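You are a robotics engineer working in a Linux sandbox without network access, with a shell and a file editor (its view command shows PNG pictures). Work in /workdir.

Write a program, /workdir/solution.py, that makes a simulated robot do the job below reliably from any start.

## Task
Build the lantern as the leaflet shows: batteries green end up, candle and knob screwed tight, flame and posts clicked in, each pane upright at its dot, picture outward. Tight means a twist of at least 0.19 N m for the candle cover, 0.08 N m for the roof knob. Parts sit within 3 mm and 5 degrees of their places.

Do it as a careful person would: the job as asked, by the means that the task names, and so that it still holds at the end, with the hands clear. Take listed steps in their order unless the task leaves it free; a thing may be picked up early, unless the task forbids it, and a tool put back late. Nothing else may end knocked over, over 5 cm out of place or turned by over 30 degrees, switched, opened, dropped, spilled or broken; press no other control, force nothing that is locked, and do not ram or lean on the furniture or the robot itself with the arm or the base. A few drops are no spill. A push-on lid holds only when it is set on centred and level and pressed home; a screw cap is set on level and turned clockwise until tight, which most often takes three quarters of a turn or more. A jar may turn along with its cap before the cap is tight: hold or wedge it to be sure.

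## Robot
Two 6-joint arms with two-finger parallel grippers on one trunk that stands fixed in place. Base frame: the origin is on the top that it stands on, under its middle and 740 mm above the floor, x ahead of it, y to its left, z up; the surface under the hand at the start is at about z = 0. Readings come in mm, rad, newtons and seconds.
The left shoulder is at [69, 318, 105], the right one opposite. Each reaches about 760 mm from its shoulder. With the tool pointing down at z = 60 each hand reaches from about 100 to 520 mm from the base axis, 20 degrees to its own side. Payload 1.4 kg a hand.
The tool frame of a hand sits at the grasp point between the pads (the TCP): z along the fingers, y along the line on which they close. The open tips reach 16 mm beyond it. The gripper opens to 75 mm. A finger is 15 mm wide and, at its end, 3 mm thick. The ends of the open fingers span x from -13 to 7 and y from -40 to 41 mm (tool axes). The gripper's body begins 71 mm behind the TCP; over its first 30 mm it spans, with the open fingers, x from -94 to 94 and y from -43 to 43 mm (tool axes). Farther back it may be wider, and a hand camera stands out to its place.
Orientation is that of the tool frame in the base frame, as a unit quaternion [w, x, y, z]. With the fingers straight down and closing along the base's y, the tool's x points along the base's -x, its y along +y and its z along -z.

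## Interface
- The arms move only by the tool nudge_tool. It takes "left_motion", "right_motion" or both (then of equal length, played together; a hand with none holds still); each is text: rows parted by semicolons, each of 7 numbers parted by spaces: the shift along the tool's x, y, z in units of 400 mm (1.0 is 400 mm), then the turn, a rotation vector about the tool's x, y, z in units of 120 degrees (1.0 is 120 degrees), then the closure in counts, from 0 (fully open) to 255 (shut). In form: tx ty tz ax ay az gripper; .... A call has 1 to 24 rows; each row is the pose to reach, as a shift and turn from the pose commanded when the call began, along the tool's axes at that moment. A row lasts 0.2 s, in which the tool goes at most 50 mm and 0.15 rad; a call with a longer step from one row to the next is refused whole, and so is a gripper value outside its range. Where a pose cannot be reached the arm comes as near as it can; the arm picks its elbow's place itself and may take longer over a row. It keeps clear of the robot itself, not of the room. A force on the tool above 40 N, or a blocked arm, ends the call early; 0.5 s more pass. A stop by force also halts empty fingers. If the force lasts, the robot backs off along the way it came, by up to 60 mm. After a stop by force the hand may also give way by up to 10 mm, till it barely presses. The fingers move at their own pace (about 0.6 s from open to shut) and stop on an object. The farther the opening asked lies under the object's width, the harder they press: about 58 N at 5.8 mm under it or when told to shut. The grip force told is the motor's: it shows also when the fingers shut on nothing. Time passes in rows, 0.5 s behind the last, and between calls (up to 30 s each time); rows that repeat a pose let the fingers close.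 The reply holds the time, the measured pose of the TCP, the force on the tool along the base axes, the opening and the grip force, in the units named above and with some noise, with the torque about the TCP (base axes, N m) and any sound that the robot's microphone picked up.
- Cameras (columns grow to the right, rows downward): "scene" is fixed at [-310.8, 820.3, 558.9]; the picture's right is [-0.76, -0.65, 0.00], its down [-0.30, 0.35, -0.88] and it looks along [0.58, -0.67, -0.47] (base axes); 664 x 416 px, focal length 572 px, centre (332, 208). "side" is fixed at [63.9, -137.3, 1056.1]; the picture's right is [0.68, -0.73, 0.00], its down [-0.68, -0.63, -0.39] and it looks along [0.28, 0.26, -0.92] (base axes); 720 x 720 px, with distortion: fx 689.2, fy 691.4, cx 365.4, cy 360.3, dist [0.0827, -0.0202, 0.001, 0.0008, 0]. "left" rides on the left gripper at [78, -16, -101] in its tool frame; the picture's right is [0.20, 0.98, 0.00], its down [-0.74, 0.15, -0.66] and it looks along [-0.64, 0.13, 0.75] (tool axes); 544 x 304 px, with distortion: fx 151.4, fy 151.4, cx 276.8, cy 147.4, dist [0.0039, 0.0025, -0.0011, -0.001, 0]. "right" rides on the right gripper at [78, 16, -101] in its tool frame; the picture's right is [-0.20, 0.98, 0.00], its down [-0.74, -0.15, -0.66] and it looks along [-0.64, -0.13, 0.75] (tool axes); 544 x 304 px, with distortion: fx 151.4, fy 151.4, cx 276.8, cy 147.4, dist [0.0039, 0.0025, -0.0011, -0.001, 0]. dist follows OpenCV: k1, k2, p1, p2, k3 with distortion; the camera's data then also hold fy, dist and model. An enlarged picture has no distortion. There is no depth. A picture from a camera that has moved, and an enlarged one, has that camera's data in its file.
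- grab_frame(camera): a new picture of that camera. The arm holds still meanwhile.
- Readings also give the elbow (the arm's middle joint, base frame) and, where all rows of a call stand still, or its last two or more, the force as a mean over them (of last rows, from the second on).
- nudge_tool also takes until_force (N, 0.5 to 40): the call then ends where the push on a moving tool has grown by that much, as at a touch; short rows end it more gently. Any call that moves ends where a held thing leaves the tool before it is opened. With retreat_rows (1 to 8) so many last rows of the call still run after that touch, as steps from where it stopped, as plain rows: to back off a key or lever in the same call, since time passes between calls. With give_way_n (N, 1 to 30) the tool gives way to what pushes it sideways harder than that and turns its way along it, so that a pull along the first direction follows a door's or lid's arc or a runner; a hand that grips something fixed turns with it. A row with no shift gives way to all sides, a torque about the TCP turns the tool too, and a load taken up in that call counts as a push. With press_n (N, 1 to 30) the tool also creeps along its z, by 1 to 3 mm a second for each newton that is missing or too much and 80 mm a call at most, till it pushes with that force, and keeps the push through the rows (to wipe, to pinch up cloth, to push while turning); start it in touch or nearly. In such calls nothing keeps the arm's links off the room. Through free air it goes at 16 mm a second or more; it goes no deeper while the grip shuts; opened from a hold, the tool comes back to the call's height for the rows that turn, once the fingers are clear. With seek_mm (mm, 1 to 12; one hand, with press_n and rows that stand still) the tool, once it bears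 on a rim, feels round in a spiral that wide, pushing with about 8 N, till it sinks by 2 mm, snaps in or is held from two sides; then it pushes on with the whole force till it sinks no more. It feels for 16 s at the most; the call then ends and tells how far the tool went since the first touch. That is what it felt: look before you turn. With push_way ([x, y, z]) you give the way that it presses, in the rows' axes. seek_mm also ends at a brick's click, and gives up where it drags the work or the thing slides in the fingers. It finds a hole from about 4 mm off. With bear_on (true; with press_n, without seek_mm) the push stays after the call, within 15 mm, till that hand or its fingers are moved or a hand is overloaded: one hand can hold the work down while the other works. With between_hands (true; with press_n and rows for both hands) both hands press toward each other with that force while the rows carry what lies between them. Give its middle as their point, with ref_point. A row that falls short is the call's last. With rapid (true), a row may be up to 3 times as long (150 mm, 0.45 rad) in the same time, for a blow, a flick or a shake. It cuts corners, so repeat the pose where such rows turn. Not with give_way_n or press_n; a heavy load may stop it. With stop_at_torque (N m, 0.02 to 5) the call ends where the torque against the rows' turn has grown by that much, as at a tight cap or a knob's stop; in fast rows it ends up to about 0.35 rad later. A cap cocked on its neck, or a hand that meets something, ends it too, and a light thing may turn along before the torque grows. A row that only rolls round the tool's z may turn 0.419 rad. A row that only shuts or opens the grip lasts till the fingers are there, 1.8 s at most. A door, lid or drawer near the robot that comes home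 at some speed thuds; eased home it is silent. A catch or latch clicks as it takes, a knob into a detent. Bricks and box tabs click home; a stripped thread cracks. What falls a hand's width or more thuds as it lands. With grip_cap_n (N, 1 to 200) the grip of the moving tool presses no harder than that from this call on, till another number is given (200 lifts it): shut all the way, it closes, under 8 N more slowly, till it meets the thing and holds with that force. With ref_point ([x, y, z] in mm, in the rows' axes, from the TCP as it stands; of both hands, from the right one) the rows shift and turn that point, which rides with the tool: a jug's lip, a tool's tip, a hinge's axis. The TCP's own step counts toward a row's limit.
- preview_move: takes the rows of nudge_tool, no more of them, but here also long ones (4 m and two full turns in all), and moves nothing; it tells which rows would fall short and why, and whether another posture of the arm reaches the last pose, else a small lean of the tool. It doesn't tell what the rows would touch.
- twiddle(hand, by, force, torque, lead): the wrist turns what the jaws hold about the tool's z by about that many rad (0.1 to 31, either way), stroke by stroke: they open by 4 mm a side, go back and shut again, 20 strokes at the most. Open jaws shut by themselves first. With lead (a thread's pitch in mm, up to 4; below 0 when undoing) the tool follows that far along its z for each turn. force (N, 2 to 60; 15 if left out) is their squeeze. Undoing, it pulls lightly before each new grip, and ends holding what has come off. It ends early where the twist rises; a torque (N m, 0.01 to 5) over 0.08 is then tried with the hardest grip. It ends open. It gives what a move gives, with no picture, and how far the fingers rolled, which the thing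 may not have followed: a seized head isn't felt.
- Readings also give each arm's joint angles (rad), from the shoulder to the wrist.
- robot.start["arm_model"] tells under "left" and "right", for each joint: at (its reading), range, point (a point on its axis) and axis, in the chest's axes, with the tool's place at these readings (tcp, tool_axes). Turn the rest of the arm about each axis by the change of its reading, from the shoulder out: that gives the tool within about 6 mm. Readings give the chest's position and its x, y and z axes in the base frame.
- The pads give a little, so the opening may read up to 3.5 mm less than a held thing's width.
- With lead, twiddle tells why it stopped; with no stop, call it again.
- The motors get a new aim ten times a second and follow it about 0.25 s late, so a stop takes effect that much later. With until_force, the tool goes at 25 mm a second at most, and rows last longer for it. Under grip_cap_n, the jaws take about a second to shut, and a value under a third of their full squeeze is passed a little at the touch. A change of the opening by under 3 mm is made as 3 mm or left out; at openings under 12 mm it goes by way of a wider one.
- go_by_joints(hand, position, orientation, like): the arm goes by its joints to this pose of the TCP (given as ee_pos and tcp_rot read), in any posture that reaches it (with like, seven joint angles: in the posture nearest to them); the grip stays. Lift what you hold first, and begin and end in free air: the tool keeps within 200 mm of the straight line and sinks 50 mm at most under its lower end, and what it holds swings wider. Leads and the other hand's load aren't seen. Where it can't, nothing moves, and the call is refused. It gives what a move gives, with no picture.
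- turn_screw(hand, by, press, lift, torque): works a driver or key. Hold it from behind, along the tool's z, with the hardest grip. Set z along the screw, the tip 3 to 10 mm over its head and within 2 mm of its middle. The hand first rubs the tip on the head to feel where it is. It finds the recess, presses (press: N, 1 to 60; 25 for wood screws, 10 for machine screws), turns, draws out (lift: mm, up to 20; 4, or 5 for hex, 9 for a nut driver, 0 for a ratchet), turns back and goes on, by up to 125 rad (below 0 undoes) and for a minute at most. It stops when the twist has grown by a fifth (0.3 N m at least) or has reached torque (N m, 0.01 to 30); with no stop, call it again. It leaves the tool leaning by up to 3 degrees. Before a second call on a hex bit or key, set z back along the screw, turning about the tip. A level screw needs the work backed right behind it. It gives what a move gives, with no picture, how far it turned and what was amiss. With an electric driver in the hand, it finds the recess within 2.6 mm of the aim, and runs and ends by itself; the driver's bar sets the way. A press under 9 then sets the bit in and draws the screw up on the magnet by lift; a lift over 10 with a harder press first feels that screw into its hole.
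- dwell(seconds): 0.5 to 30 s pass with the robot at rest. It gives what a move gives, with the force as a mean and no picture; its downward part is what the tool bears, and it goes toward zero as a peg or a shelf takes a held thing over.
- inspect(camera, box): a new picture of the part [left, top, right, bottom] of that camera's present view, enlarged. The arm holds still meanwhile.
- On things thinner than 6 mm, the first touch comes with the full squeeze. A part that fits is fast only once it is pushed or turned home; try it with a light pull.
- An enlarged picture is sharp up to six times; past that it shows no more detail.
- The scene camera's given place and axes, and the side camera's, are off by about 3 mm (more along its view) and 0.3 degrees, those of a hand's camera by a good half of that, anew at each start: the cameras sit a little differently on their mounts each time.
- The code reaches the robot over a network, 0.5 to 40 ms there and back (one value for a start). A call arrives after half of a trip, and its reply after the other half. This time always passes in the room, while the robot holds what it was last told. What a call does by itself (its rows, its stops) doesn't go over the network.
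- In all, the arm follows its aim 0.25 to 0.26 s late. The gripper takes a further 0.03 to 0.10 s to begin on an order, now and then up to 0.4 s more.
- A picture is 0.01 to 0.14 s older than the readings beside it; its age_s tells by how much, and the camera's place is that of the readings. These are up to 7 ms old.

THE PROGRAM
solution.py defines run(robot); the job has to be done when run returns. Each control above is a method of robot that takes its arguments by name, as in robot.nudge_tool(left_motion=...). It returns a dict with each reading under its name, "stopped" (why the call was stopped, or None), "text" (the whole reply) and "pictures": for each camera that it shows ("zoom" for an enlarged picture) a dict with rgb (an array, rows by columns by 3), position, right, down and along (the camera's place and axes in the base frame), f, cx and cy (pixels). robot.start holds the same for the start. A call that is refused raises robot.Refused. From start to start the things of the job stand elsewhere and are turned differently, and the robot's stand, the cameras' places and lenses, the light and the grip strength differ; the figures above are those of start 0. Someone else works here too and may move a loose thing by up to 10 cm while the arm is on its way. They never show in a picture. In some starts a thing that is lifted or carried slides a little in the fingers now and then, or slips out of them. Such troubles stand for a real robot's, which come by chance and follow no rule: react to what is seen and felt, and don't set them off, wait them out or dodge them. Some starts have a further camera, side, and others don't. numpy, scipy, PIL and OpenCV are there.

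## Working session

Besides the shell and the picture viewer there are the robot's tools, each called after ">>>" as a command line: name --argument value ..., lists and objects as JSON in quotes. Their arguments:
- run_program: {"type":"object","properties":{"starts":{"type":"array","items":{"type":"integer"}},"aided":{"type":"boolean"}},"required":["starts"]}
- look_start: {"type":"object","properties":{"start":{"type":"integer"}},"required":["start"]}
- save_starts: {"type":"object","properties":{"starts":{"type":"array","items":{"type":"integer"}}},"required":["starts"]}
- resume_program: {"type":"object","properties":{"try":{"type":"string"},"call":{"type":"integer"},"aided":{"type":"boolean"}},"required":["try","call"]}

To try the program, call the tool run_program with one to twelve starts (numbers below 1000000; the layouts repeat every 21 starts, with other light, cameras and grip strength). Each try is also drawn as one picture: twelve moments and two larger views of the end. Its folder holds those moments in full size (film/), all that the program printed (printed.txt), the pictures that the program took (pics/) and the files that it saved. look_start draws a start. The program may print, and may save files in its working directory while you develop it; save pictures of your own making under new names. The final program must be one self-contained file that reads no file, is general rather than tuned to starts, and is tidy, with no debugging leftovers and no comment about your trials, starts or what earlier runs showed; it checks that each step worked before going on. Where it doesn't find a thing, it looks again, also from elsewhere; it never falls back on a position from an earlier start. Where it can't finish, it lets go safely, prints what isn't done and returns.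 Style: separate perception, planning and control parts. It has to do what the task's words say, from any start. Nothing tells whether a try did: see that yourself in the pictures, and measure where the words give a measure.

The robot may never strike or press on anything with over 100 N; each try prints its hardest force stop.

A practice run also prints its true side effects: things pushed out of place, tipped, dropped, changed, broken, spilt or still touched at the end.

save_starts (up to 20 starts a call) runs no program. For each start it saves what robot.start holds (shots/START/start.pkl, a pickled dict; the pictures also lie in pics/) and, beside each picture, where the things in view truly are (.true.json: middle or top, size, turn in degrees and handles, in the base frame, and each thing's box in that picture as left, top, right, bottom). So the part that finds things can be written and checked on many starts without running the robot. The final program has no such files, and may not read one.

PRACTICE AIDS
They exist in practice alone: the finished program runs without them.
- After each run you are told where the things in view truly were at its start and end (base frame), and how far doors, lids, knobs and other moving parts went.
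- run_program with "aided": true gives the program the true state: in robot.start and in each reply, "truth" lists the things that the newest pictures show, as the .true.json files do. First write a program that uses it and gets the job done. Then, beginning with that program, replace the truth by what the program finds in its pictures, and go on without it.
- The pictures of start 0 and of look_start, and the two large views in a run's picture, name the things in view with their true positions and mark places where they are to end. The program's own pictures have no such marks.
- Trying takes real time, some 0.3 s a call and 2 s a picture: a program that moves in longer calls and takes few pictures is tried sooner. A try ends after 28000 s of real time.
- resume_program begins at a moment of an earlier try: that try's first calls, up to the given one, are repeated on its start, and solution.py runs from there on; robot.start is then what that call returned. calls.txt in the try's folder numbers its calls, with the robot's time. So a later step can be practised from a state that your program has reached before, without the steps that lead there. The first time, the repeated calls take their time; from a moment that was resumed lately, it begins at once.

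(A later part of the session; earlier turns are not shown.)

>>> run_program --starts '[200,201,202,203,204,205,206,207,208,210,211,212]'

```text
start 200: the program ran to its end; ended at 1043 s after 1119 calls; force stops 0; side effects: none; picture: runs/047_start200/film.png
truly, at the start (base frame, mm): lantern base middle [327.0, 105.0, 19.0], turned 88.0 degrees; battery middle [222.0, 204.0, 25.0], turned 179.0 degrees; battery middle [196.0, -79.0, 25.0], turned -158.0 degrees; battery middle [305.0, -149.0, 25.0], turned -101.0 degrees; giraffe pane middle [269.0, 354.0, 60.0], turned -71.0 degrees; fish pane middle [311.0, 495.0, 60.0], turned -71.0 degrees; flower pane middle [235.0, 469.0, 60.0], turned -71.0 degrees; butterfly pane middle [349.0, 381.0, 60.0], turned -71.0 degrees; top frame middle [430.0, -183.0, 22.0], turned -88.0 degrees; lantern roof middle [479.0, 55.0, 35.0], turned -90.0 degrees; candle cover middle [351.0, -50.0, 31.0], turned -98.0 degrees; flame tip middle [385.0, 223.0, 6.0], turned -53.0 degrees; lantern post middle [473.0, 371.0, 71.0], turned -86.0 degrees; lantern post middle [476.0, 320.0, 71.0], turned -86.0 degrees; lantern post middle [479.0, 268.0, 71.0], turned -86.0 degrees; lantern post middle [483.0, 216.0, 71.0], turned -86.0 degrees
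truly, at the end (base frame, mm): lantern base middle [288.0, 143.0, 19.0], turned 19.0 degrees; battery middle [272.0, 137.0, 49.0], turned 63.0 degrees; battery middle [288.0, 142.0, 49.0], turned 176.0 degrees; battery middle [304.0, 148.0, 49.0], turned 158.0 degrees; giraffe pane middle [304.0, 97.0, 79.0], turned 19.0 degrees; fish pane middle [334.0, 158.0, 79.0], turned 109.0 degrees; flower pane middle [272.0, 188.0, 79.0], turned -161.0 degrees; butterfly pane middle [243.0, 126.0, 79.0], turned -70.0 degrees; top frame middle [288.0, 143.0, 138.0], turned -71.0 degrees; lantern roof middle [288.0, 143.0, 170.0], turned -162.0 degrees; candle cover middle [288.0, 143.0, 55.0], turned 27.0 degrees; flame tip middle [288.0, 143.0, 96.0], turned 153.0 degrees; lantern post middle [318.0, 204.0, 77.0], turned -162.0 degrees; lantern post middle [349.0, 113.0, 77.0], turned -161.0 degrees; lantern post middle [227.0, 172.0, 77.0], turned -161.0 degrees; lantern post middle [258.0, 81.0, 77.0], turned -161.0 degrees
The lantern is built.

start 201: the program ran to its end; ended at 1071 s after 1153 calls; force stops 0; side effects: none; picture: runs/047_start201/film.png
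truly, at the start (base frame, mm): lantern base middle [230.0, 118.0, 19.0], turned 176.0 degrees; battery middle [337.0, -151.0, 25.0], turned 71.0 degrees; battery middle [467.0, 160.0, 25.0], turned 2.0 degrees; battery middle [166.0, -34.0, 25.0], turned 24.0 degrees; giraffe pane middle [193.0, 290.0, 60.0], turned -88.0 degrees; fish pane middle [274.0, 413.0, 60.0], turned -88.0 degrees; flower pane middle [194.0, 410.0, 60.0], turned -88.0 degrees; butterfly pane middle [278.0, 293.0, 60.0], turned -88.0 degrees; top frame middle [447.0, -187.0, 22.0], turned -60.0 degrees; lantern roof middle [479.0, 55.0, 35.0], turned -90.0 degrees; candle cover middle [125.0, -103.0, 31.0], turned 8.0 degrees; flame tip middle [367.0, 43.0, 6.0], turned -156.0 degrees; lantern post middle [409.0, 507.0, 71.0], turned -89.0 degrees; lantern post middle [410.0, 455.0, 71.0], turned -89.0 degrees; lantern post middle [410.0, 403.0, 71.0], turned -89.0 degrees; lantern post middle [411.0, 351.0, 71.0], turned -89.0 degrees
truly, at the end (base frame, mm): lantern base middle [232.0, 123.0, 19.0], turned -12.0 degrees; battery middle [248.0, 120.0, 49.0], turned -78.0 degrees; battery middle [215.0, 127.0, 49.0], turned -164.0 degrees; battery middle [232.0, 123.0, 49.0], turned -139.0 degrees; giraffe pane middle [222.0, 76.0, 79.0], turned -12.0 degrees; fish pane middle [278.0, 113.0, 79.0], turned 78.0 degrees; flower pane middle [242.0, 170.0, 79.0], turned 168.0 degrees; butterfly pane middle [185.0, 134.0, 79.0], turned -102.0 degrees; top frame middle [232.0, 123.0, 138.0], turned -13.0 degrees; lantern roof middle [232.0, 123.0, 170.0], turned 166.0 degrees; candle cover middle [232.0, 123.0, 55.0], turned 39.0 degrees; flame tip middle [232.0, 123.0, 96.0], turned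 124.0 degrees; lantern post middle [175.0, 86.0, 77.0], turned 78.0 degrees; lantern post middle [195.0, 180.0, 77.0], turned 78.0 degrees; lantern post middle [289.0, 160.0, 77.0], turned 78.0 degrees; lantern post middle [269.0, 66.0, 77.0], turned 78.0 degrees
The lantern is built.

start 202: the program ran to its end; ended at 1217 s after 1335 calls; force stops 0; side effects: none; picture: runs/047_start202/film.png
truly, at the start (base frame, mm): lantern base middle [236.0, 214.0, 19.0], turned -90.0 degrees; battery middle [47.0, -68.0, 25.0], turned 154.0 degrees; battery middle [82.0, -73.0, 25.0], turned 91.0 degrees; battery middle [305.0, 115.0, 25.0], turned 82.0 degrees; giraffe pane middle [256.0, 389.0, 60.0], turned -64.0 degrees; fish pane middle [278.0, 534.0, 60.0], turned -64.0 degrees; flower pane middle [207.0, 498.0, 60.0], turned -64.0 degrees; butterfly pane middle [331.0, 426.0, 60.0], turned -64.0 degrees; top frame middle [371.0, -89.0, 22.0], turned -83.0 degrees; lantern roof middle [411.0, 125.0, 35.0], turned -82.0 degrees; candle cover middle [104.0, 73.0, 31.0], turned -58.0 degrees; flame tip middle [409.0, 7.0, 6.0], turned 21.0 degrees; lantern post middle [427.0, 481.0, 71.0], turned -85.0 degrees; lantern post middle [431.0, 429.0, 71.0], turned -85.0 degrees; lantern post middle [436.0, 377.0, 71.0], turned -85.0 degrees; lantern post middle [440.0, 325.0, 71.0], turned -85.0 degrees
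truly, at the end (base frame, mm): lantern base middle [235.0, 212.0, 19.0], turned 39.0 degrees; battery middle [247.0, 222.0, 49.0], turned -121.0 degrees; battery middle [222.0, 201.0, 49.0], turned 132.0 degrees; battery middle [234.0, 212.0, 49.0], turned -149.0 degrees; giraffe pane middle [266.0, 174.0, 79.0], turned 39.0 degrees; fish pane middle [272.0, 242.0, 79.0], turned 129.0 degrees; flower pane middle [205.0, 249.0, 79.0], turned -141.0 degrees; butterfly pane middle [197.0, 181.0, 79.0], turned -51.0 degrees; top frame middle [235.0, 212.0, 138.0], turned -51.0 degrees; lantern roof middle [235.0, 212.0, 170.0], turned -142.0 degrees; candle cover middle [235.0, 212.0, 55.0], turned -62.0 degrees; flame tip middle [235.0, 212.0, 96.0], turned -21.0 degrees; lantern post middle [228.0, 144.0, 77.0], turned 130.0 degrees; lantern post middle [167.0, 218.0, 77.0], turned 39.0 degrees; lantern post middle [241.0, 279.0, 77.0], turned 39.0 degrees; lantern post middle [302.0, 205.0, 77.0], turned 39.0 degrees
The lantern is built.

start 203: the program ran to its end; ended at 1172 s after 1307 calls; force stops 0; side effects: none; picture: runs/047_start203/film.png
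truly, at the start (base frame, mm): lantern base middle [225.0, 174.0, 19.0], turned -84.0 degrees; battery middle [452.0, 305.0, 25.0], turned 111.0 degrees; battery middle [75.0, -156.0, 25.0], turned 177.0 degrees; battery middle [56.0, 146.0, 25.0], turned -65.0 degrees; giraffe pane middle [193.0, 347.0, 60.0], turned -84.0 degrees; fish pane middle [264.0, 475.0, 60.0], turned -84.0 degrees; flower pane middle [185.0, 466.0, 60.0], turned -84.0 degrees; butterfly pane middle [277.0, 356.0, 60.0], turned -84.0 degrees; top frame middle [399.0, -128.0, 22.0], turned -76.0 degrees; lantern roof middle [417.0, 162.0, 35.0], turned 80.0 degrees; candle cover middle [320.0, 20.0, 31.0], turned -75.0 degrees; flame tip middle [146.0, -86.0, 6.0], turned 56.0 degrees; lantern post middle [364.0, 510.0, 71.0], turned -85.0 degrees; lantern post middle [369.0, 459.0, 71.0], turned -85.0 degrees; lantern post middle [373.0, 407.0, 71.0], turned -85.0 degrees; lantern post middle [377.0, 355.0, 71.0], turned -85.0 degrees
truly, at the end (base frame, mm): lantern base middle [243.0, 179.0, 19.0], turned -142.0 degrees; battery middle [243.0, 179.0, 49.0], turned 0.0 degrees; battery middle [230.0, 169.0, 49.0], turned 169.0 degrees; battery middle [257.0, 189.0, 49.0], turned -145.0 degrees; giraffe pane middle [214.0, 217.0, 79.0], turned -142.0 degrees; fish pane middle [205.0, 150.0, 79.0], turned -52.0 degrees; flower pane middle [272.0, 142.0, 79.0], turned 38.0 degrees; butterfly pane middle [281.0, 208.0, 79.0], turned 128.0 degrees; top frame middle [243.0, 179.0, 138.0], turned -53.0 degrees; lantern roof middle [243.0, 179.0, 170.0], turned 36.0 degrees; candle cover middle [243.0, 179.0, 55.0], turned 55.0 degrees; flame tip middle [243.0, 179.0, 97.0], turned 156.0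 degrees; lantern post middle [252.0, 247.0, 77.0], turned -143.0 degrees; lantern post middle [310.0, 171.0, 77.0], turned -144.0 degrees; lantern post middle [235.0, 112.0, 77.0], turned -142.0 degrees; lantern post middle [176.0, 188.0, 77.0], turned -143.0 degrees
The lantern is built.

start 204: the program ran to its end; ended at 1125 s after 1245 calls; force stops 0; side effects: none; picture: runs/047_start204/film.png
truly, at the start (base frame, mm): lantern base middle [292.0, -66.0, 19.0], turned -82.0 degrees; battery middle [186.0, -44.0, 25.0], turned 56.0 degrees; battery middle [128.0, -321.0, 25.0], turned 118.0 degrees; battery middle [406.0, -243.0, 25.0], turned -41.0 degrees; giraffe pane middle [188.0, 114.0, 60.0], turned -88.0 degrees; fish pane middle [267.0, 237.0, 60.0], turned -88.0 degrees; flower pane middle [187.0, 234.0, 60.0], turned -88.0 degrees; butterfly pane middle [272.0, 117.0, 60.0], turned -88.0 degrees; top frame middle [495.0, -358.0, 22.0], turned -96.0 degrees; lantern roof middle [471.0, -85.0, 35.0], turned -5.0 degrees; candle cover middle [464.0, -242.0, 31.0], turned -94.0 degrees; flame tip middle [376.0, -285.0, 6.0], turned 170.0 degrees; lantern post middle [471.0, 195.0, 71.0], turned -103.0 degrees; lantern post middle [460.0, 144.0, 71.0], turned -103.0 degrees; lantern post middle [449.0, 94.0, 71.0], turned -103.0 degrees; lantern post middle [437.0, 43.0, 71.0], turned -103.0 degrees
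truly, at the end (base frame, mm): lantern base middle [275.0, -52.0, 19.0], turned 27.0 degrees; battery middle [275.0, -52.0, 49.0], turned 143.0 degrees; battery middle [290.0, -45.0, 49.0], turned -156.0 degrees; battery middle [260.0, -60.0, 49.0], turned 167.0 degrees; giraffe pane middle [297.0, -95.0, 79.0], turned 27.0 degrees; fish pane middle [318.0, -30.0, 79.0], turned 117.0 degrees; flower pane middle [253.0, -10.0, 79.0], turned -153.0 degrees; butterfly pane middle [232.0, -74.0, 79.0], turned -63.0 degrees; top frame middle [275.0, -52.0, 138.0], turned -63.0 degrees; lantern roof middle [275.0, -52.0, 170.0], turned -64.0 degrees; candle cover middle [275.0, -52.0, 55.0], turned -129.0 degrees; flame tip middle [275.0, -52.0, 97.0], turned -32.0 degrees; lantern post middle [339.0, -73.0, 77.0], turned -63.0 degrees; lantern post middle [210.0, -31.0, 77.0], turned 27.0 degrees; lantern post middle [254.0, -117.0, 77.0], turned -64.0 degrees; lantern post middle [296.0, 13.0, 77.0], turned 30.0 degrees
The lantern is built.

start 205: the program ran to its end; ended at 1130 s after 1188 calls; force stops 0; side effects: none; picture: runs/047_start205/film.png
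truly, at the start (base frame, mm): lantern base middle [322.0, 164.0, 19.0], turned -93.0 degrees; battery middle [179.0, 200.0, 25.0], turned 152.0 degrees; battery middle [127.0, 3.0, 25.0], turned -159.0 degrees; battery middle [200.0, 92.0, 25.0], turned 157.0 degrees; giraffe pane middle [233.0, 397.0, 60.0], turned -110.0 degrees; fish pane middle [353.0, 482.0, 60.0], turned -110.0 degrees; flower pane middle [278.0, 509.0, 60.0], turned -110.0 degrees; butterfly pane middle [313.0, 369.0, 60.0], turned -110.0 degrees; top frame middle [472.0, -82.0, 22.0], turned -96.0 degrees; lantern roof middle [479.0, 105.0, 35.0], turned -90.0 degrees; candle cover middle [340.0, 44.0, 31.0], turned -95.0 degrees; flame tip middle [359.0, -41.0, 6.0], turned 90.0 degrees; lantern post middle [508.0, 551.0, 71.0], turned -98.0 degrees; lantern post middle [501.0, 499.0, 71.0], turned -98.0 degrees; lantern post middle [493.0, 448.0, 71.0], turned -98.0 degrees; lantern post middle [486.0, 396.0, 71.0], turned -98.0 degrees
truly, at the end (base frame, mm): lantern base middle [303.0, 188.0, 19.0], turned -105.0 degrees; battery middle [299.0, 172.0, 49.0], turned 89.0 degrees; battery middle [303.0, 188.0, 49.0], turned -129.0 degrees; battery middle [308.0, 204.0, 49.0], turned 110.0 degrees; giraffe pane middle [257.0, 200.0, 79.0], turned -104.0 degrees; fish pane middle [291.0, 142.0, 79.0], turned -15.0 degrees; flower pane middle [349.0, 176.0, 79.0], turned 75.0 degrees; butterfly pane middle [315.0, 234.0, 79.0], turned 166.0 degrees; top frame middle [303.0, 188.0, 138.0], turned -105.0 degrees; lantern roof middle [303.0, 188.0, 170.0], turned -106.0 degrees; candle cover middle [303.0, 188.0, 55.0], turned 83.0 degrees; flame tip middle [303.0, 188.0, 96.0], turned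 -139.0 degrees; lantern post middle [269.0, 247.0, 77.0], turned -16.0 degrees; lantern post middle [362.0, 222.0, 77.0], turned -105.0 degrees; lantern post middle [337.0, 130.0, 77.0], turned -104.0 degrees; lantern post middle [244.0, 154.0, 77.0], turned -105.0 degrees
The lantern is built.

start 206: the program ran to its end; ended at 1034 s after 1090 calls; force stops 0; side effects: none; picture: runs/047_start206/film.png
truly, at the start (base frame, mm): lantern base middle [307.0, -181.0, 19.0], turned 178.0 degrees; battery middle [466.0, -164.0, 25.0], turned -97.0 degrees; battery middle [470.0, -94.0, 25.0], turned 32.0 degrees; battery middle [287.0, -67.0, 25.0], turned -88.0 degrees; giraffe pane middle [242.0, 15.0, 60.0], turned -66.0 degrees; fish pane middle [270.0, 159.0, 60.0], turned -66.0 degrees; flower pane middle [197.0, 127.0, 60.0], turned -66.0 degrees; butterfly pane middle [319.0, 50.0, 60.0], turned -66.0 degrees; top frame middle [474.0, -472.0, 22.0], turned -110.0 degrees; lantern roof middle [473.0, -270.0, 35.0], turned -80.0 degrees; candle cover middle [187.0, -542.0, 31.0], turned 32.0 degrees; flame tip middle [253.0, -580.0, 6.0], turned -130.0 degrees; lantern post middle [466.0, 217.0, 71.0], turned -111.0 degrees; lantern post middle [448.0, 168.0, 71.0], turned -111.0 degrees; lantern post middle [430.0, 119.0, 71.0], turned -111.0 degrees; lantern post middle [411.0, 71.0, 71.0], turned -111.0 degrees
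truly, at the end (base frame, mm): lantern base middle [287.0, -164.0, 19.0], turned -63.0 degrees; battery middle [287.0, -164.0, 49.0], turned 35.0 degrees; battery middle [295.0, -179.0, 49.0], turned 135.0 degrees; battery middle [279.0, -149.0, 49.0], turned 45.0 degrees; giraffe pane middle [244.0, -186.0, 79.0], turned -63.0 degrees; fish pane middle [309.0, -207.0, 79.0], turned 27.0 degrees; flower pane middle [330.0, -143.0, 79.0], turned 117.0 degrees; butterfly pane middle [265.0, -121.0, 79.0], turned -153.0 degrees; top frame middle [287.0, -164.0, 138.0], turned -64.0 degrees; lantern roof middle [287.0, -164.0, 170.0], turned -65.0 degrees; candle cover middle [287.0, -164.0, 55.0], turned 59.0 degrees; flame tip middle [287.0, -164.0, 96.0], turned -49.0 degrees; lantern post middle [222.0, -143.0, 77.0], turned 26.0 degrees; lantern post middle [266.0, -229.0, 77.0], turned 26.0 degrees; lantern post middle [308.0, -100.0, 77.0], turned -62.0 degrees; lantern post middle [351.0, -185.0, 77.0], turned 26.0 degrees
The lantern is built.

start 207: the program ran to its end; ended at 1075 s after 1178 calls; force stops 0; side effects: none; picture: runs/047_start207/film.png
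truly, at the start (base frame, mm): lantern base middle [187.0, 144.0, 19.0], turned 7.0 degrees; battery middle [363.0, 238.0, 25.0], turned 73.0 degrees; battery middle [239.0, 30.0, 25.0], turned 128.0 degrees; battery middle [287.0, -265.0, 25.0], turned 109.0 degrees; giraffe pane middle [294.0, 325.0, 60.0], turned -67.0 degrees; fish pane middle [324.0, 468.0, 60.0], turned -67.0 degrees; flower pane middle [251.0, 437.0, 60.0], turned -67.0 degrees; butterfly pane middle [371.0, 358.0, 60.0], turned -67.0 degrees; top frame middle [453.0, -170.0, 22.0], turned -93.0 degrees; lantern roof middle [479.0, 55.0, 35.0], turned -90.0 degrees; candle cover middle [364.0, -32.0, 31.0], turned 170.0 degrees; flame tip middle [315.0, 95.0, 6.0], turned 178.0 degrees; lantern post middle [500.0, 457.0, 71.0], turned -90.0 degrees; lantern post middle [500.0, 405.0, 71.0], turned -90.0 degrees; lantern post middle [501.0, 353.0, 71.0], turned -90.0 degrees; lantern post middle [501.0, 301.0, 71.0], turned -90.0 degrees
truly, at the end (base frame, mm): lantern base middle [228.0, 155.0, 19.0], turned 8.0 degrees; battery middle [229.0, 155.0, 49.0], turned 36.0 degrees; battery middle [212.0, 153.0, 49.0], turned -179.0 degrees; battery middle [245.0, 157.0, 49.0], turned 106.0 degrees; giraffe pane middle [235.0, 107.0, 79.0], turned 8.0 degrees; fish pane middle [276.0, 161.0, 79.0], turned 98.0 degrees; flower pane middle [222.0, 202.0, 79.0], turned -172.0 degrees; butterfly pane middle [181.0, 148.0, 79.0], turned -82.0 degrees; top frame middle [228.0, 155.0, 138.0], turned -83.0 degrees; lantern roof middle [228.0, 155.0, 170.0], turned -174.0 degrees; candle cover middle [228.0, 155.0, 55.0], turned -3.0 degrees; flame tip middle [228.0, 155.0, 96.0], turned -158.0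 degrees; lantern post middle [187.0, 101.0, 77.0], turned -82.0 degrees; lantern post middle [174.0, 196.0, 77.0], turned -82.0 degrees; lantern post middle [269.0, 209.0, 77.0], turned -82.0 degrees; lantern post middle [282.0, 114.0, 77.0], turned -82.0 degrees
The lantern is built.

start 208: the program ran to its end; ended at 1131 s after 1196 calls; force stops 0; side effects: none; picture: runs/047_start208/film.png
truly, at the start (base frame, mm): lantern base middle [198.0, 24.0, 19.0], turned -100.0 degrees; battery middle [523.0, -340.0, 25.0], turned 94.0 degrees; battery middle [182.0, 167.0, 25.0], turned -68.0 degrees; battery middle [363.0, 19.0, 25.0], turned 108.0 degrees; giraffe pane middle [236.0, 223.0, 60.0], turned -90.0 degrees; fish pane middle [320.0, 343.0, 60.0], turned -90.0 degrees; flower pane middle [240.0, 343.0, 60.0], turned -90.0 degrees; butterfly pane middle [320.0, 223.0, 60.0], turned -90.0 degrees; top frame middle [450.0, -241.0, 22.0], turned -88.0 degrees; lantern roof middle [467.0, -63.0, 35.0], turned -84.0 degrees; candle cover middle [349.0, -120.0, 31.0], turned -90.0 degrees; flame tip middle [270.0, -221.0, 22.0], turned 101.0 degrees; lantern post middle [441.0, 366.0, 71.0], turned -72.0 degrees; lantern post middle [457.0, 316.0, 71.0], turned -72.0 degrees; lantern post middle [473.0, 267.0, 71.0], turned -72.0 degrees; lantern post middle [489.0, 217.0, 71.0], turned -72.0 degrees
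truly, at the end (base frame, mm): lantern base middle [179.0, 28.0, 19.0], turned -45.0 degrees; battery middle [167.0, 40.0, 49.0], turned -115.0 degrees; battery middle [191.0, 17.0, 49.0], turned -7.0 degrees; battery middle [179.0, 29.0, 49.0], turned 172.0 degrees; giraffe pane middle [145.0, -5.0, 79.0], turned -45.0 degrees; fish pane middle [213.0, -5.0, 79.0], turned 45.0 degrees; flower pane middle [213.0, 62.0, 79.0], turned 135.0 degrees; butterfly pane middle [145.0, 62.0, 79.0], turned -135.0 degrees; top frame middle [179.0, 28.0, 138.0], turned -46.0 degrees; lantern roof middle [179.0, 28.0, 170.0], turned -47.0 degrees; candle cover middle [179.0, 28.0, 55.0], turned -178.0 degrees; lantern post middle [178.0, -39.0, 77.0], turned -135.0 degrees; lantern post middle [247.0, 28.0, 77.0], turned -46.0 degrees; lantern post middle [179.0, 96.0, 77.0], turned -46.0 degrees; lantern post middle [111.0, 29.0, 77.0], turned -46.0 degrees; roof knob middle [179.0, 28.0, 208.0], turned -108.0 degrees
The lantern is built.

start 210: the program ran to its end; ended at 1083 s after 1197 calls; force stops 0; side effects: none; picture: runs/047_start210/film.png
truly, at the start (base frame, mm): lantern base middle [221.0, 150.0, 19.0], turned -102.0 degrees; battery middle [282.0, -222.0, 25.0], turned -90.0 degrees; battery middle [339.0, 188.0, 25.0], turned -105.0 degrees; battery middle [167.0, 41.0, 25.0], turned -52.0 degrees; giraffe pane middle [173.0, 376.0, 60.0], turned -118.0 degrees; fish pane middle [304.0, 443.0, 60.0], turned -118.0 degrees; flower pane middle [234.0, 480.0, 60.0], turned -118.0 degrees; butterfly pane middle [248.0, 337.0, 60.0], turned -118.0 degrees; top frame middle [469.0, -102.0, 22.0], turned -74.0 degrees; lantern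 roof middle [475.0, 148.0, 35.0], turned -83.0 degrees; candle cover middle [103.0, -57.0, 31.0], turned -174.0 degrees; flame tip middle [330.0, -76.0, 6.0], turned 18.0 degrees; lantern post middle [463.0, 445.0, 71.0], turned -114.0 degrees; lantern post middle [443.0, 397.0, 71.0], turned -114.0 degrees; lantern post middle [422.0, 350.0, 71.0], turned -114.0 degrees; lantern post middle [401.0, 302.0, 71.0], turned -114.0 degrees
truly, at the end (base frame, mm): lantern base middle [262.0, 146.0, 19.0], turned -137.0 degrees; battery middle [250.0, 135.0, 49.0], turned -61.0 degrees; battery middle [262.0, 146.0, 49.0], turned -164.0 degrees; battery middle [274.0, 157.0, 49.0], turned -128.0 degrees; giraffe pane middle [229.0, 182.0, 79.0], turned -137.0 degrees; fish pane middle [227.0, 113.0, 79.0], turned -47.0 degrees; flower pane middle [294.0, 111.0, 79.0], turned 43.0 degrees; butterfly pane middle [297.0, 179.0, 79.0], turned 133.0 degrees; top frame middle [262.0, 146.0, 138.0], turned -48.0 degrees; lantern roof middle [262.0, 146.0, 170.0], turned -49.0 degrees; candle cover middle [262.0, 146.0, 55.0], turned 3.0 degrees; flame tip middle [262.0, 146.0, 97.0], turned 163.0 degrees; lantern post middle [265.0, 214.0, 77.0], turned -137.0 degrees; lantern post middle [330.0, 143.0, 77.0], turned -139.0 degrees; lantern post middle [259.0, 78.0, 77.0], turned -137.0 degrees; lantern post middle [194.0, 149.0, 77.0], turned -138.0 degrees
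The lantern is built.

start 211: the program ran to its end; ended at 1208 s after 1307 calls; force stops 0; side effects: none; picture: runs/047_start211/film.png
truly, at the start (base frame, mm): lantern base middle [233.0, 188.0, 19.0], turned -8.0 degrees; battery middle [181.0, 44.0, 25.0], turned 73.0 degrees; battery middle [129.0, 14.0, 25.0], turned 53.0 degrees; battery middle [331.0, -78.0, 25.0], turned -104.0 degrees; giraffe pane middle [286.0, 352.0, 60.0], turned -96.0 degrees; fish pane middle [382.0, 463.0, 60.0], turned -96.0 degrees; flower pane middle [302.0, 470.0, 60.0], turned -96.0 degrees; butterfly pane middle [370.0, 343.0, 60.0], turned -96.0 degrees; top frame middle [442.0, -164.0, 22.0], turned -119.0 degrees; lantern roof middle [432.0, 150.0, 35.0], turned -154.0 degrees; candle cover middle [473.0, -23.0, 31.0], turned -11.0 degrees; flame tip middle [124.0, -56.0, 6.0], turned 68.0 degrees; lantern post middle [509.0, 490.0, 71.0], turned -82.0 degrees; lantern post middle [516.0, 438.0, 71.0], turned -82.0 degrees; lantern post middle [523.0, 387.0, 71.0], turned -82.0 degrees; lantern post middle [530.0, 335.0, 71.0], turned -82.0 degrees
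truly, at the end (base frame, mm): lantern base middle [244.0, 144.0, 19.0], turned -145.0 degrees; battery middle [230.0, 135.0, 49.0], turned -29.0 degrees; battery middle [244.0, 144.0, 49.0], turned -47.0 degrees; battery middle [257.0, 154.0, 49.0], turned 169.0 degrees; giraffe pane middle [216.0, 184.0, 79.0], turned -145.0 degrees; fish pane middle [205.0, 117.0, 79.0], turned -55.0 degrees; flower pane middle [271.0, 105.0, 79.0], turned 35.0 degrees; butterfly pane middle [283.0, 172.0, 79.0], turned 125.0 degrees; top frame middle [244.0, 144.0, 138.0], turned -145.0 degrees; lantern roof middle [244.0, 144.0, 170.0], turned -146.0 degrees; candle cover middle [244.0, 144.0, 55.0], turned 67.0 degrees; flame tip middle [244.0, 144.0, 97.0], turned 80.0 degrees; lantern post middle [256.0, 211.0, 77.0], turned 35.0 degrees; lantern post middle [311.0, 133.0, 77.0], turned 124.0 degrees; lantern post middle [177.0, 156.0, 77.0], turned 126.0 degrees; lantern post middle [232.0, 77.0, 77.0], turned 123.0 degrees
The lantern is built.

start 212: the program ran to its end; ended at 1106 s after 1221 calls; force stops 0; side effects: none; picture: runs/047_start212/film.png
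truly, at the start (base frame, mm): lantern base middle [264.0, 161.0, 19.0], turned 75.0 degrees; battery middle [425.0, 266.0, 25.0], turned -45.0 degrees; battery middle [446.0, 232.0, 25.0], turned -4.0 degrees; battery middle [374.0, -64.0, 25.0], turned -23.0 degrees; giraffe pane middle [283.0, 362.0, 60.0], turned -95.0 degrees; fish pane middle [378.0, 474.0, 60.0], turned -95.0 degrees; flower pane middle [298.0, 481.0, 60.0], turned -95.0 degrees; butterfly pane middle [367.0, 355.0, 60.0], turned -95.0 degrees; top frame middle [474.0, -175.0, 22.0], turned -97.0 degrees; lantern roof middle [458.0, 53.0, 35.0], turned -83.0 degrees; candle cover middle [143.0, -62.0, 31.0], turned 121.0 degrees; flame tip middle [348.0, -234.0, 6.0], turned 99.0 degrees; lantern post middle [492.0, 478.0, 71.0], turned -102.0 degrees; lantern post middle [481.0, 428.0, 71.0], turned -102.0 degrees; lantern post middle [470.0, 377.0, 71.0], turned -102.0 degrees; lantern post middle [460.0, 326.0, 71.0], turned -102.0 degrees
truly, at the end (base frame, mm): lantern base middle [262.0, 164.0, 19.0], turned -124.0 degrees; battery middle [253.0, 150.0, 49.0], turned 86.0 degrees; battery middle [262.0, 164.0, 49.0], turned 138.0 degrees; battery middle [271.0, 178.0, 49.0], turned -179.0 degrees; giraffe pane middle [222.0, 190.0, 79.0], turned -124.0 degrees; fish pane middle [236.0, 123.0, 79.0], turned -34.0 degrees; flower pane middle [302.0, 137.0, 79.0], turned 56.0 degrees; butterfly pane middle [289.0, 203.0, 79.0], turned 146.0 degrees; top frame middle [262.0, 164.0, 138.0], turned -34.0 degrees; lantern roof middle [262.0, 164.0, 170.0], turned -125.0 degrees; candle cover middle [262.0, 164.0, 55.0], turned 146.0 degrees; flame tip middle [262.0, 164.0, 96.0],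 turned 99.0 degrees; lantern post middle [249.0, 230.0, 77.0], turned 56.0 degrees; lantern post middle [329.0, 177.0, 77.0], turned 56.0 degrees; lantern post middle [275.0, 97.0, 77.0], turned 57.0 degrees; lantern post middle [196.0, 151.0, 77.0], turned 57.0 degrees
The lantern is built.
```

```bash
cd /workdir/runs/047_start200 && ls . film && ls pics | tail -5 && ls pics | wc -l && tail -12 calls.txt | cut -c1-300
```

```text
.:
calls.txt
film
film.png
pics
printed.txt
solution.py

film:
00_0s.png
01_48s.png
02_85s.png
03_123s.png
04_174s.png
05_253s.png
06_321s.png
07_447s.png
08_617s.png
09_761s.png
10_891s.png
11_1043s.png
992_zoom.png
996_zoom.json
996_zoom.png
997_zoom.json
997_zoom.png
1188
1108 1032.3 s inspect
1109 1032.3 s inspect
1110 1033.4 s nudge_tool
1111 1033.4 s inspect
1112 1033.5 s inspect
1113 1034.6 s nudge_tool
1114 1035.6 s nudge_tool
1115 1037.1 s nudge_tool
1116 1037.2 s inspect
1117 1037.2 s inspect
1118 1039.4 s nudge_tool
1119 1042.6 s nudge_tool
```

View /workdir/runs/047_start202/film.png

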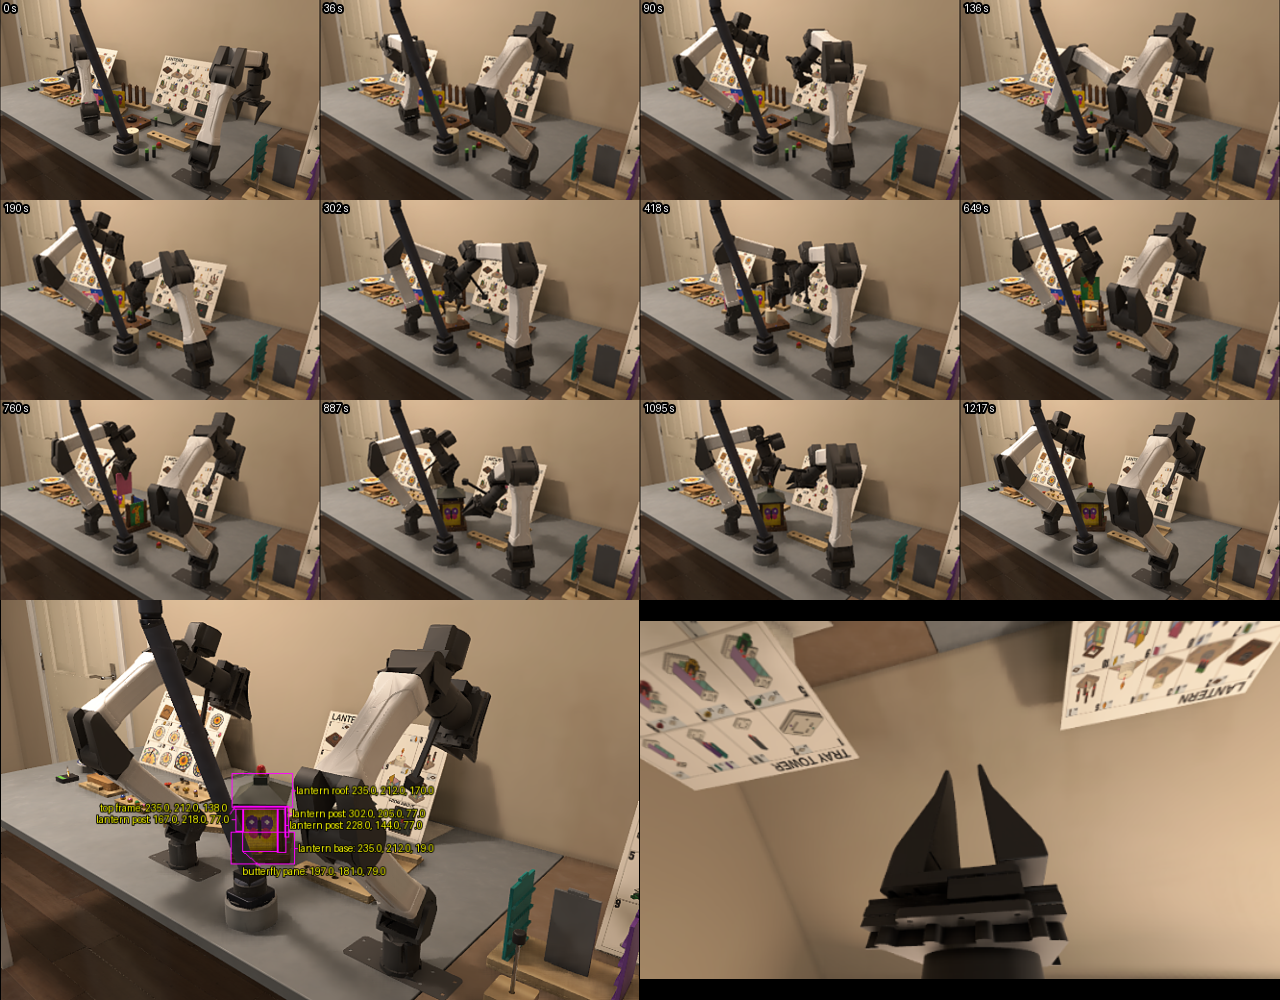

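```bash
cd /workdir && cat > dev/endviews.py <<'E'
import sys,glob,os,cv2,numpy as np
runs=sorted(glob.glob(f'/workdir/runs/{sys.argv[1]}_start*'))
def lab(i,t): cv2.putText(i,t,(4,18),0,0.6,(0,255,255),2);return i
A=[];B=[]
for r in runs:
    z=sorted(glob.glob(r+'/pics/*_zoom.png'),key=lambda f:int(os.path.basename(f).split('_')[0]))
    for f in z[-2:]: A.append(lab(cv2.resize(cv2.imread(f)[::-1,::-1].copy(),(380,212),interpolation=cv2.INTER_AREA),r.split('start')[-1]))
    B.append(lab(cv2.resize(cv2.imread(sorted(glob.glob(r+'/film/*.png'))[-1]),(560,350),interpolation=cv2.INTER_AREA),r.split('start')[-1]))
def grid(L,n):
    L=L+[L[0]*0]*(-len(L)%n);return np.vstack([np.hstack(L[k:k+n]) for k in range(0,len(L),n)])
cv2.imwrite('/workdir/view/a.png',grid(A,4));cv2.imwrite('/workdir/view/b.png',grid(B,3))
E
python dev/endviews.py 047
```

```text
(no output)
```

View /workdir/view/a.png

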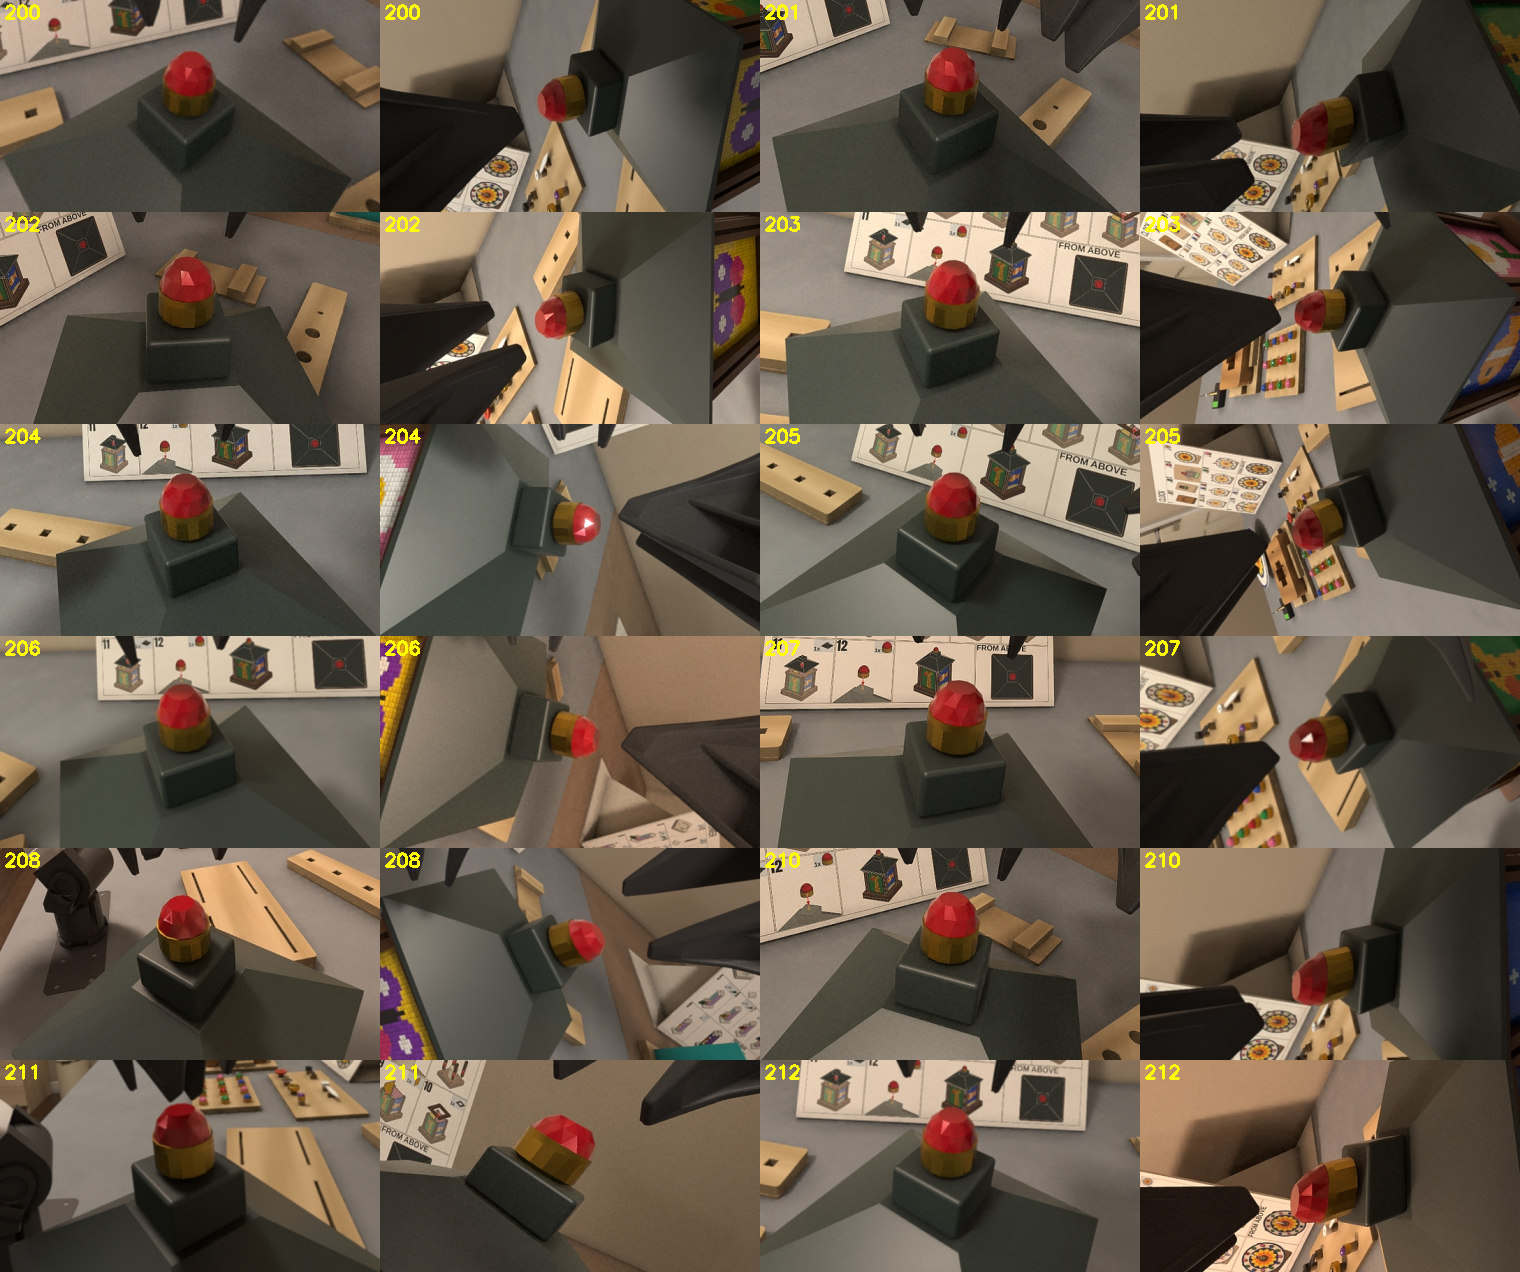

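View /workdir/view/b.png

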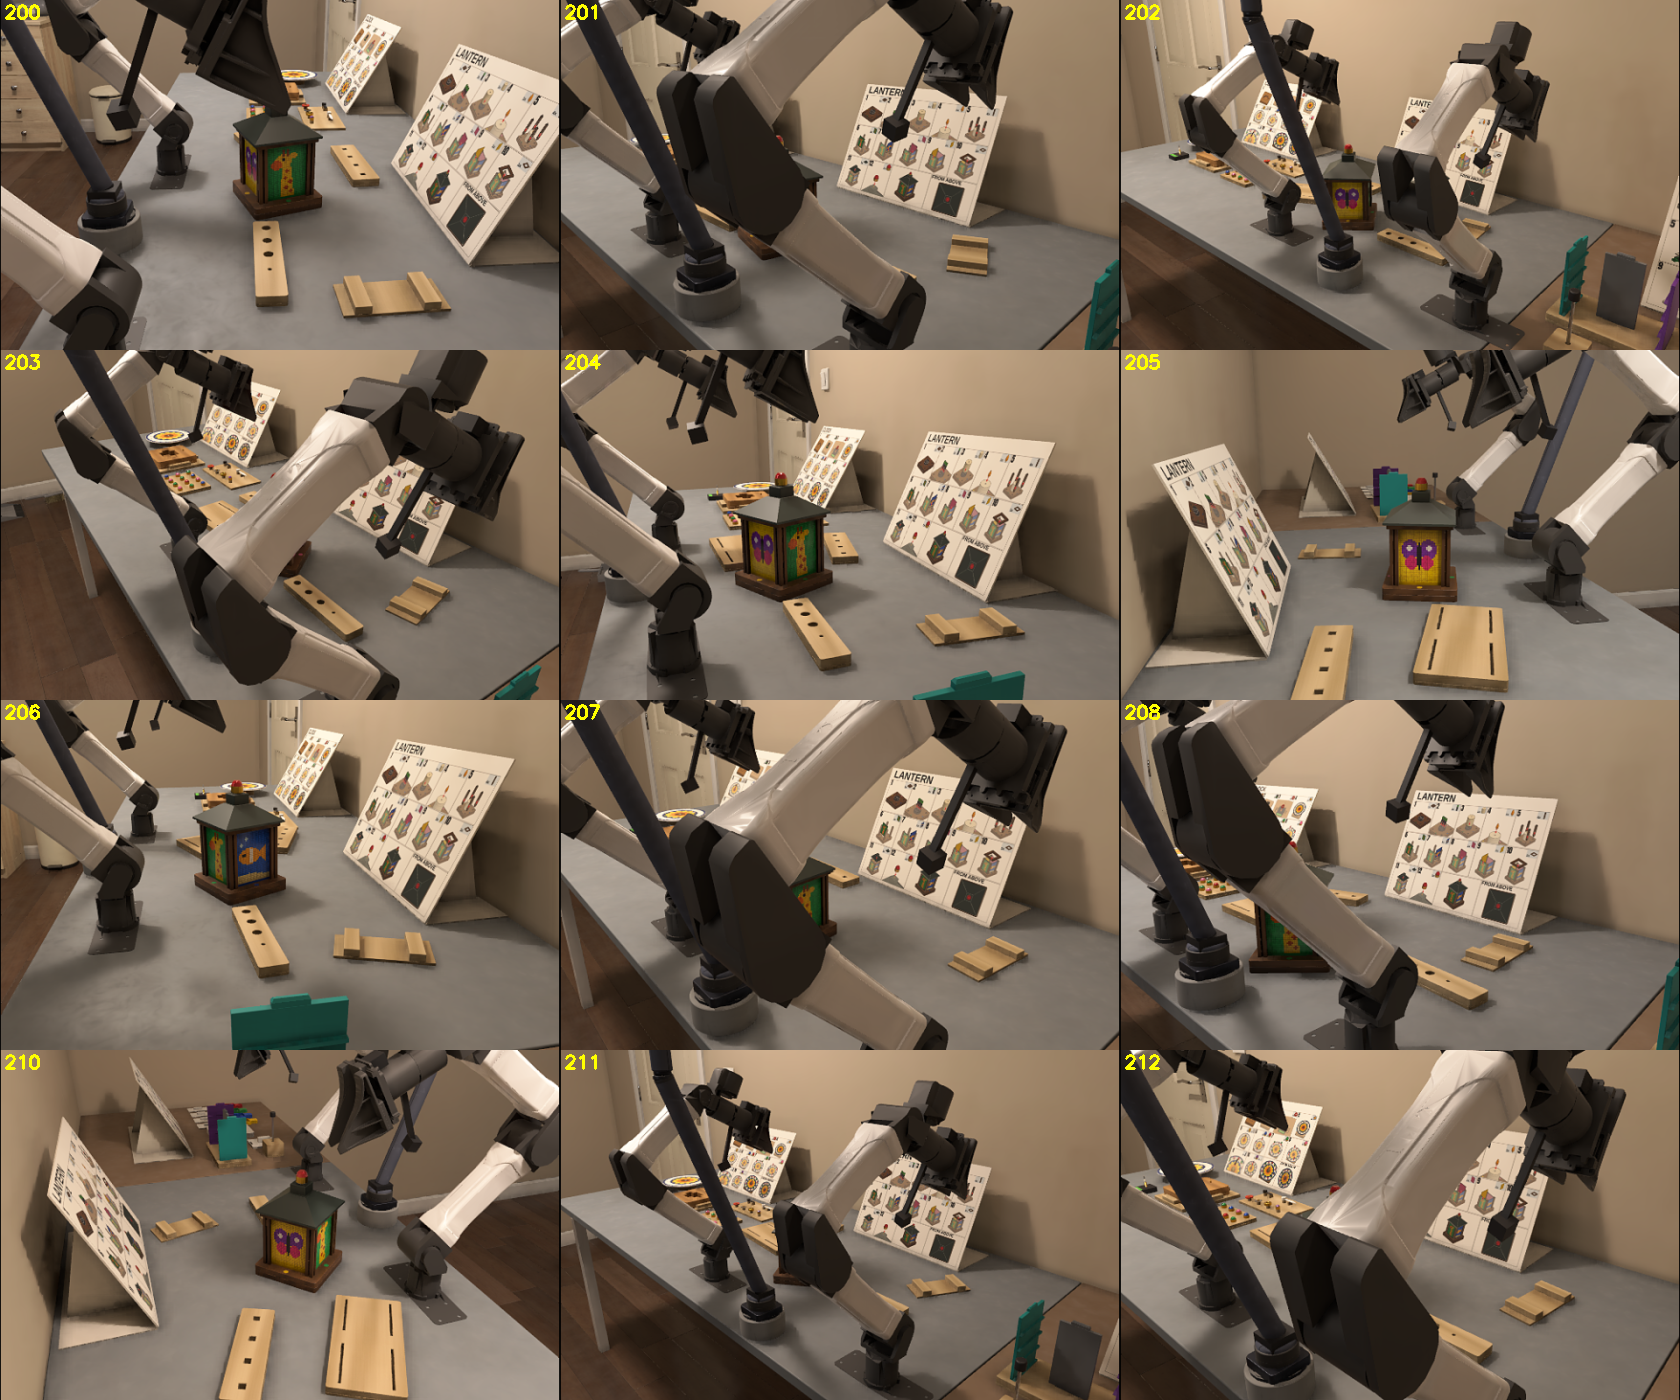

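```bash
cd /workdir && python - <<'E'
import glob,itertools,os
for r in sorted(glob.glob('runs/047_*')):
    L=[l.split() for l in open(r+'/calls.txt') if l[0].isdigit()]
    runs=[(list(g)) for k,g in itertools.groupby(L,key=lambda l:l[3]) if k=='inspect']
    pano=[(int(g[0][0]),round(float(g[0][1])),len(g)) for g in runs if len(g)>=8]
    gj=[(int(l[0]),round(float(l[1]))) for l in L if l[3]=='go_by_joints']
    print(r[-3:],'panoramas',len(pano),pano[-4:],'go_by_joints',gj[2:],'extra',[l for l in L if len(l)>4][:3])
E
cat runs/047_start200/pics/997_zoom.json; ls runs/047_start200/pics | grep -v zoom | head; cat runs/047_start200/printed.txt; head -3 runs/047_start200/calls.txt
```

```text
200 panoramas 13 [(103, 59, 9), (113, 66, 8), (231, 172, 9), (242, 176, 9)] go_by_joints [] extra []
201 panoramas 11 [(82, 53, 10), (93, 57, 9), (103, 60, 9), (113, 67, 8)] go_by_joints [] extra []
202 panoramas 15 [(123, 75, 9), (134, 82, 9), (145, 90, 9), (156, 94, 9)] go_by_joints [(422, 346)] extra []
203 panoramas 11 [(82, 55, 10), (93, 59, 9), (103, 62, 9), (113, 69, 8)] go_by_joints [] extra []
204 panoramas 11 [(82, 52, 10), (93, 56, 9), (103, 59, 9), (113, 65, 8)] go_by_joints [] extra []
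205 panoramas 11 [(82, 55, 10), (93, 58, 9), (103, 62, 9), (113, 68, 8)] go_by_joints [] extra []
206 panoramas 11 [(82, 59, 10), (93, 63, 9), (103, 66, 9), (113, 72, 8)] go_by_joints [] extra []
207 panoramas 12 [(93, 59, 9), (103, 62, 9), (113, 68, 8), (123, 75, 9)] go_by_joints [(423, 342)] extra []
208 panoramas 11 [(82, 54, 10), (93, 58, 9), (103, 62, 9), (113, 68, 8)] go_by_joints [] extra []
210 panoramas 13 [(103, 60, 9), (113, 66, 8), (863, 754, 9), (874, 759, 9)] go_by_joints [(861, 750)] extra []
211 panoramas 11 [(82, 55, 10), (93, 59, 9), (103, 62, 9), (113, 69, 8)] go_by_joints [] extra []
212 panoramas 11 [(82, 55, 10), (93, 59, 9), (103, 62, 9), (113, 68, 8)] go_by_joints [] extra []
{"position": [180.1, 82.1, 289.5], "right": [-0.4965, 0.8583, -0.13], "down": [0.3258, 0.3231, 0.8886], "along": [0.8046, 0.3988, -0.4399], "f": 491.0, "cx": 274.1, "cy": 251.6, "age_s": 0.036}000_left.json
000_left.png
000_right.json
000_right.png
000_scene.json
000_scene.png
000_side.json
000_side.png
The lantern is built.
1 0.9 s go_by_joints
2 3.6 s nudge_tool
3 4.4 s go_by_joints
```

```bash
cd /workdir && cat > dev/around.py <<'E'
import sys,glob,os,cv2,numpy as np
A=[]
for a in sys.argv[1:]:
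    r,lo,hi=a.split(':');z=sorted((int(os.path.basename(f).split('_')[0]),f) for f in glob.glob(f'/workdir/runs/{r}/pics/*_zoom.png'))
    for n,f in z:
        if int(lo)<=n<=int(hi):
            i=cv2.resize(cv2.imread(f)[::-1,::-1].copy(),(400,224),interpolation=cv2.INTER_AREA);cv2.putText(i,f'{r[-3:]} c{n}',(4,18),0,0.6,(0,255,255),2);A.append(i)
A+=[A[0]*0]*(-len(A)%4);cv2.imwrite('/workdir/view/m.png',np.vstack([np.hstack(A[k:k+4]) for k in range(0,len(A),4)]));print(len(A))
E
sed -n '218,231p;251,262p' runs/047_start200/calls.txt | tr '\n' ';'; echo; sed -n '843,863p;883,895p' runs/047_start210/calls.txt | tr '\n' ';'; echo; python dev/around.py 047_start200:218:230 047_start200:251:258 047_start210:838:862 047_start210:883:893
```

```text
218 153.8 s inspect;219 153.8 s inspect;220 154.6 s nudge_tool;221 155.6 s nudge_tool;222 157.1 s nudge_tool;223 157.2 s inspect;224 157.2 s inspect;225 160.5 s nudge_tool;226 163.4 s nudge_tool;227 163.4 s inspect;228 164.5 s nudge_tool;229 168.3 s nudge_tool;230 171.8 s nudge_tool;231 171.8 s inspect;251 180.0 s nudge_tool;252 183.9 s nudge_tool;253 184.0 s inspect;254 184.7 s nudge_tool;255 184.8 s inspect;256 185.5 s nudge_tool;257 185.6 s inspect;258 186.7 s nudge_tool;259 186.8 s inspect;260 188.3 s nudge_tool;261 189.8 s nudge_tool;262 189.8 s inspect;
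843 734.7 s nudge_tool;844 734.7 s inspect;845 734.8 s inspect;846 738.7 s nudge_tool;847 741.2 s nudge_tool;848 741.2 s inspect;849 742.0 s nudge_tool;850 742.0 s inspect;851 742.9 s nudge_tool;852 742.9 s inspect;853 744.1 s nudge_tool;854 744.1 s inspect;855 745.0 s nudge_tool;856 746.6 s nudge_tool;857 746.6 s inspect;858 748.1 s nudge_tool;859 749.0 s nudge_tool;860 749.8 s nudge_tool;861 750.5 s go_by_joints;862 753.6 s nudge_tool;863 753.6 s inspect;883 763.2 s nudge_tool;884 763.3 s inspect;885 764.0 s nudge_tool;886 764.0 s inspect;887 765.0 s nudge_tool;888 765.0 s inspect;889 766.3 s nudge_tool;890 766.4 s inspect;891 767.8 s nudge_tool;892 769.3 s nudge_tool;893 769.3 s inspect;894 772.7 s nudge_tool;895 772.8 s inspect;
28
```

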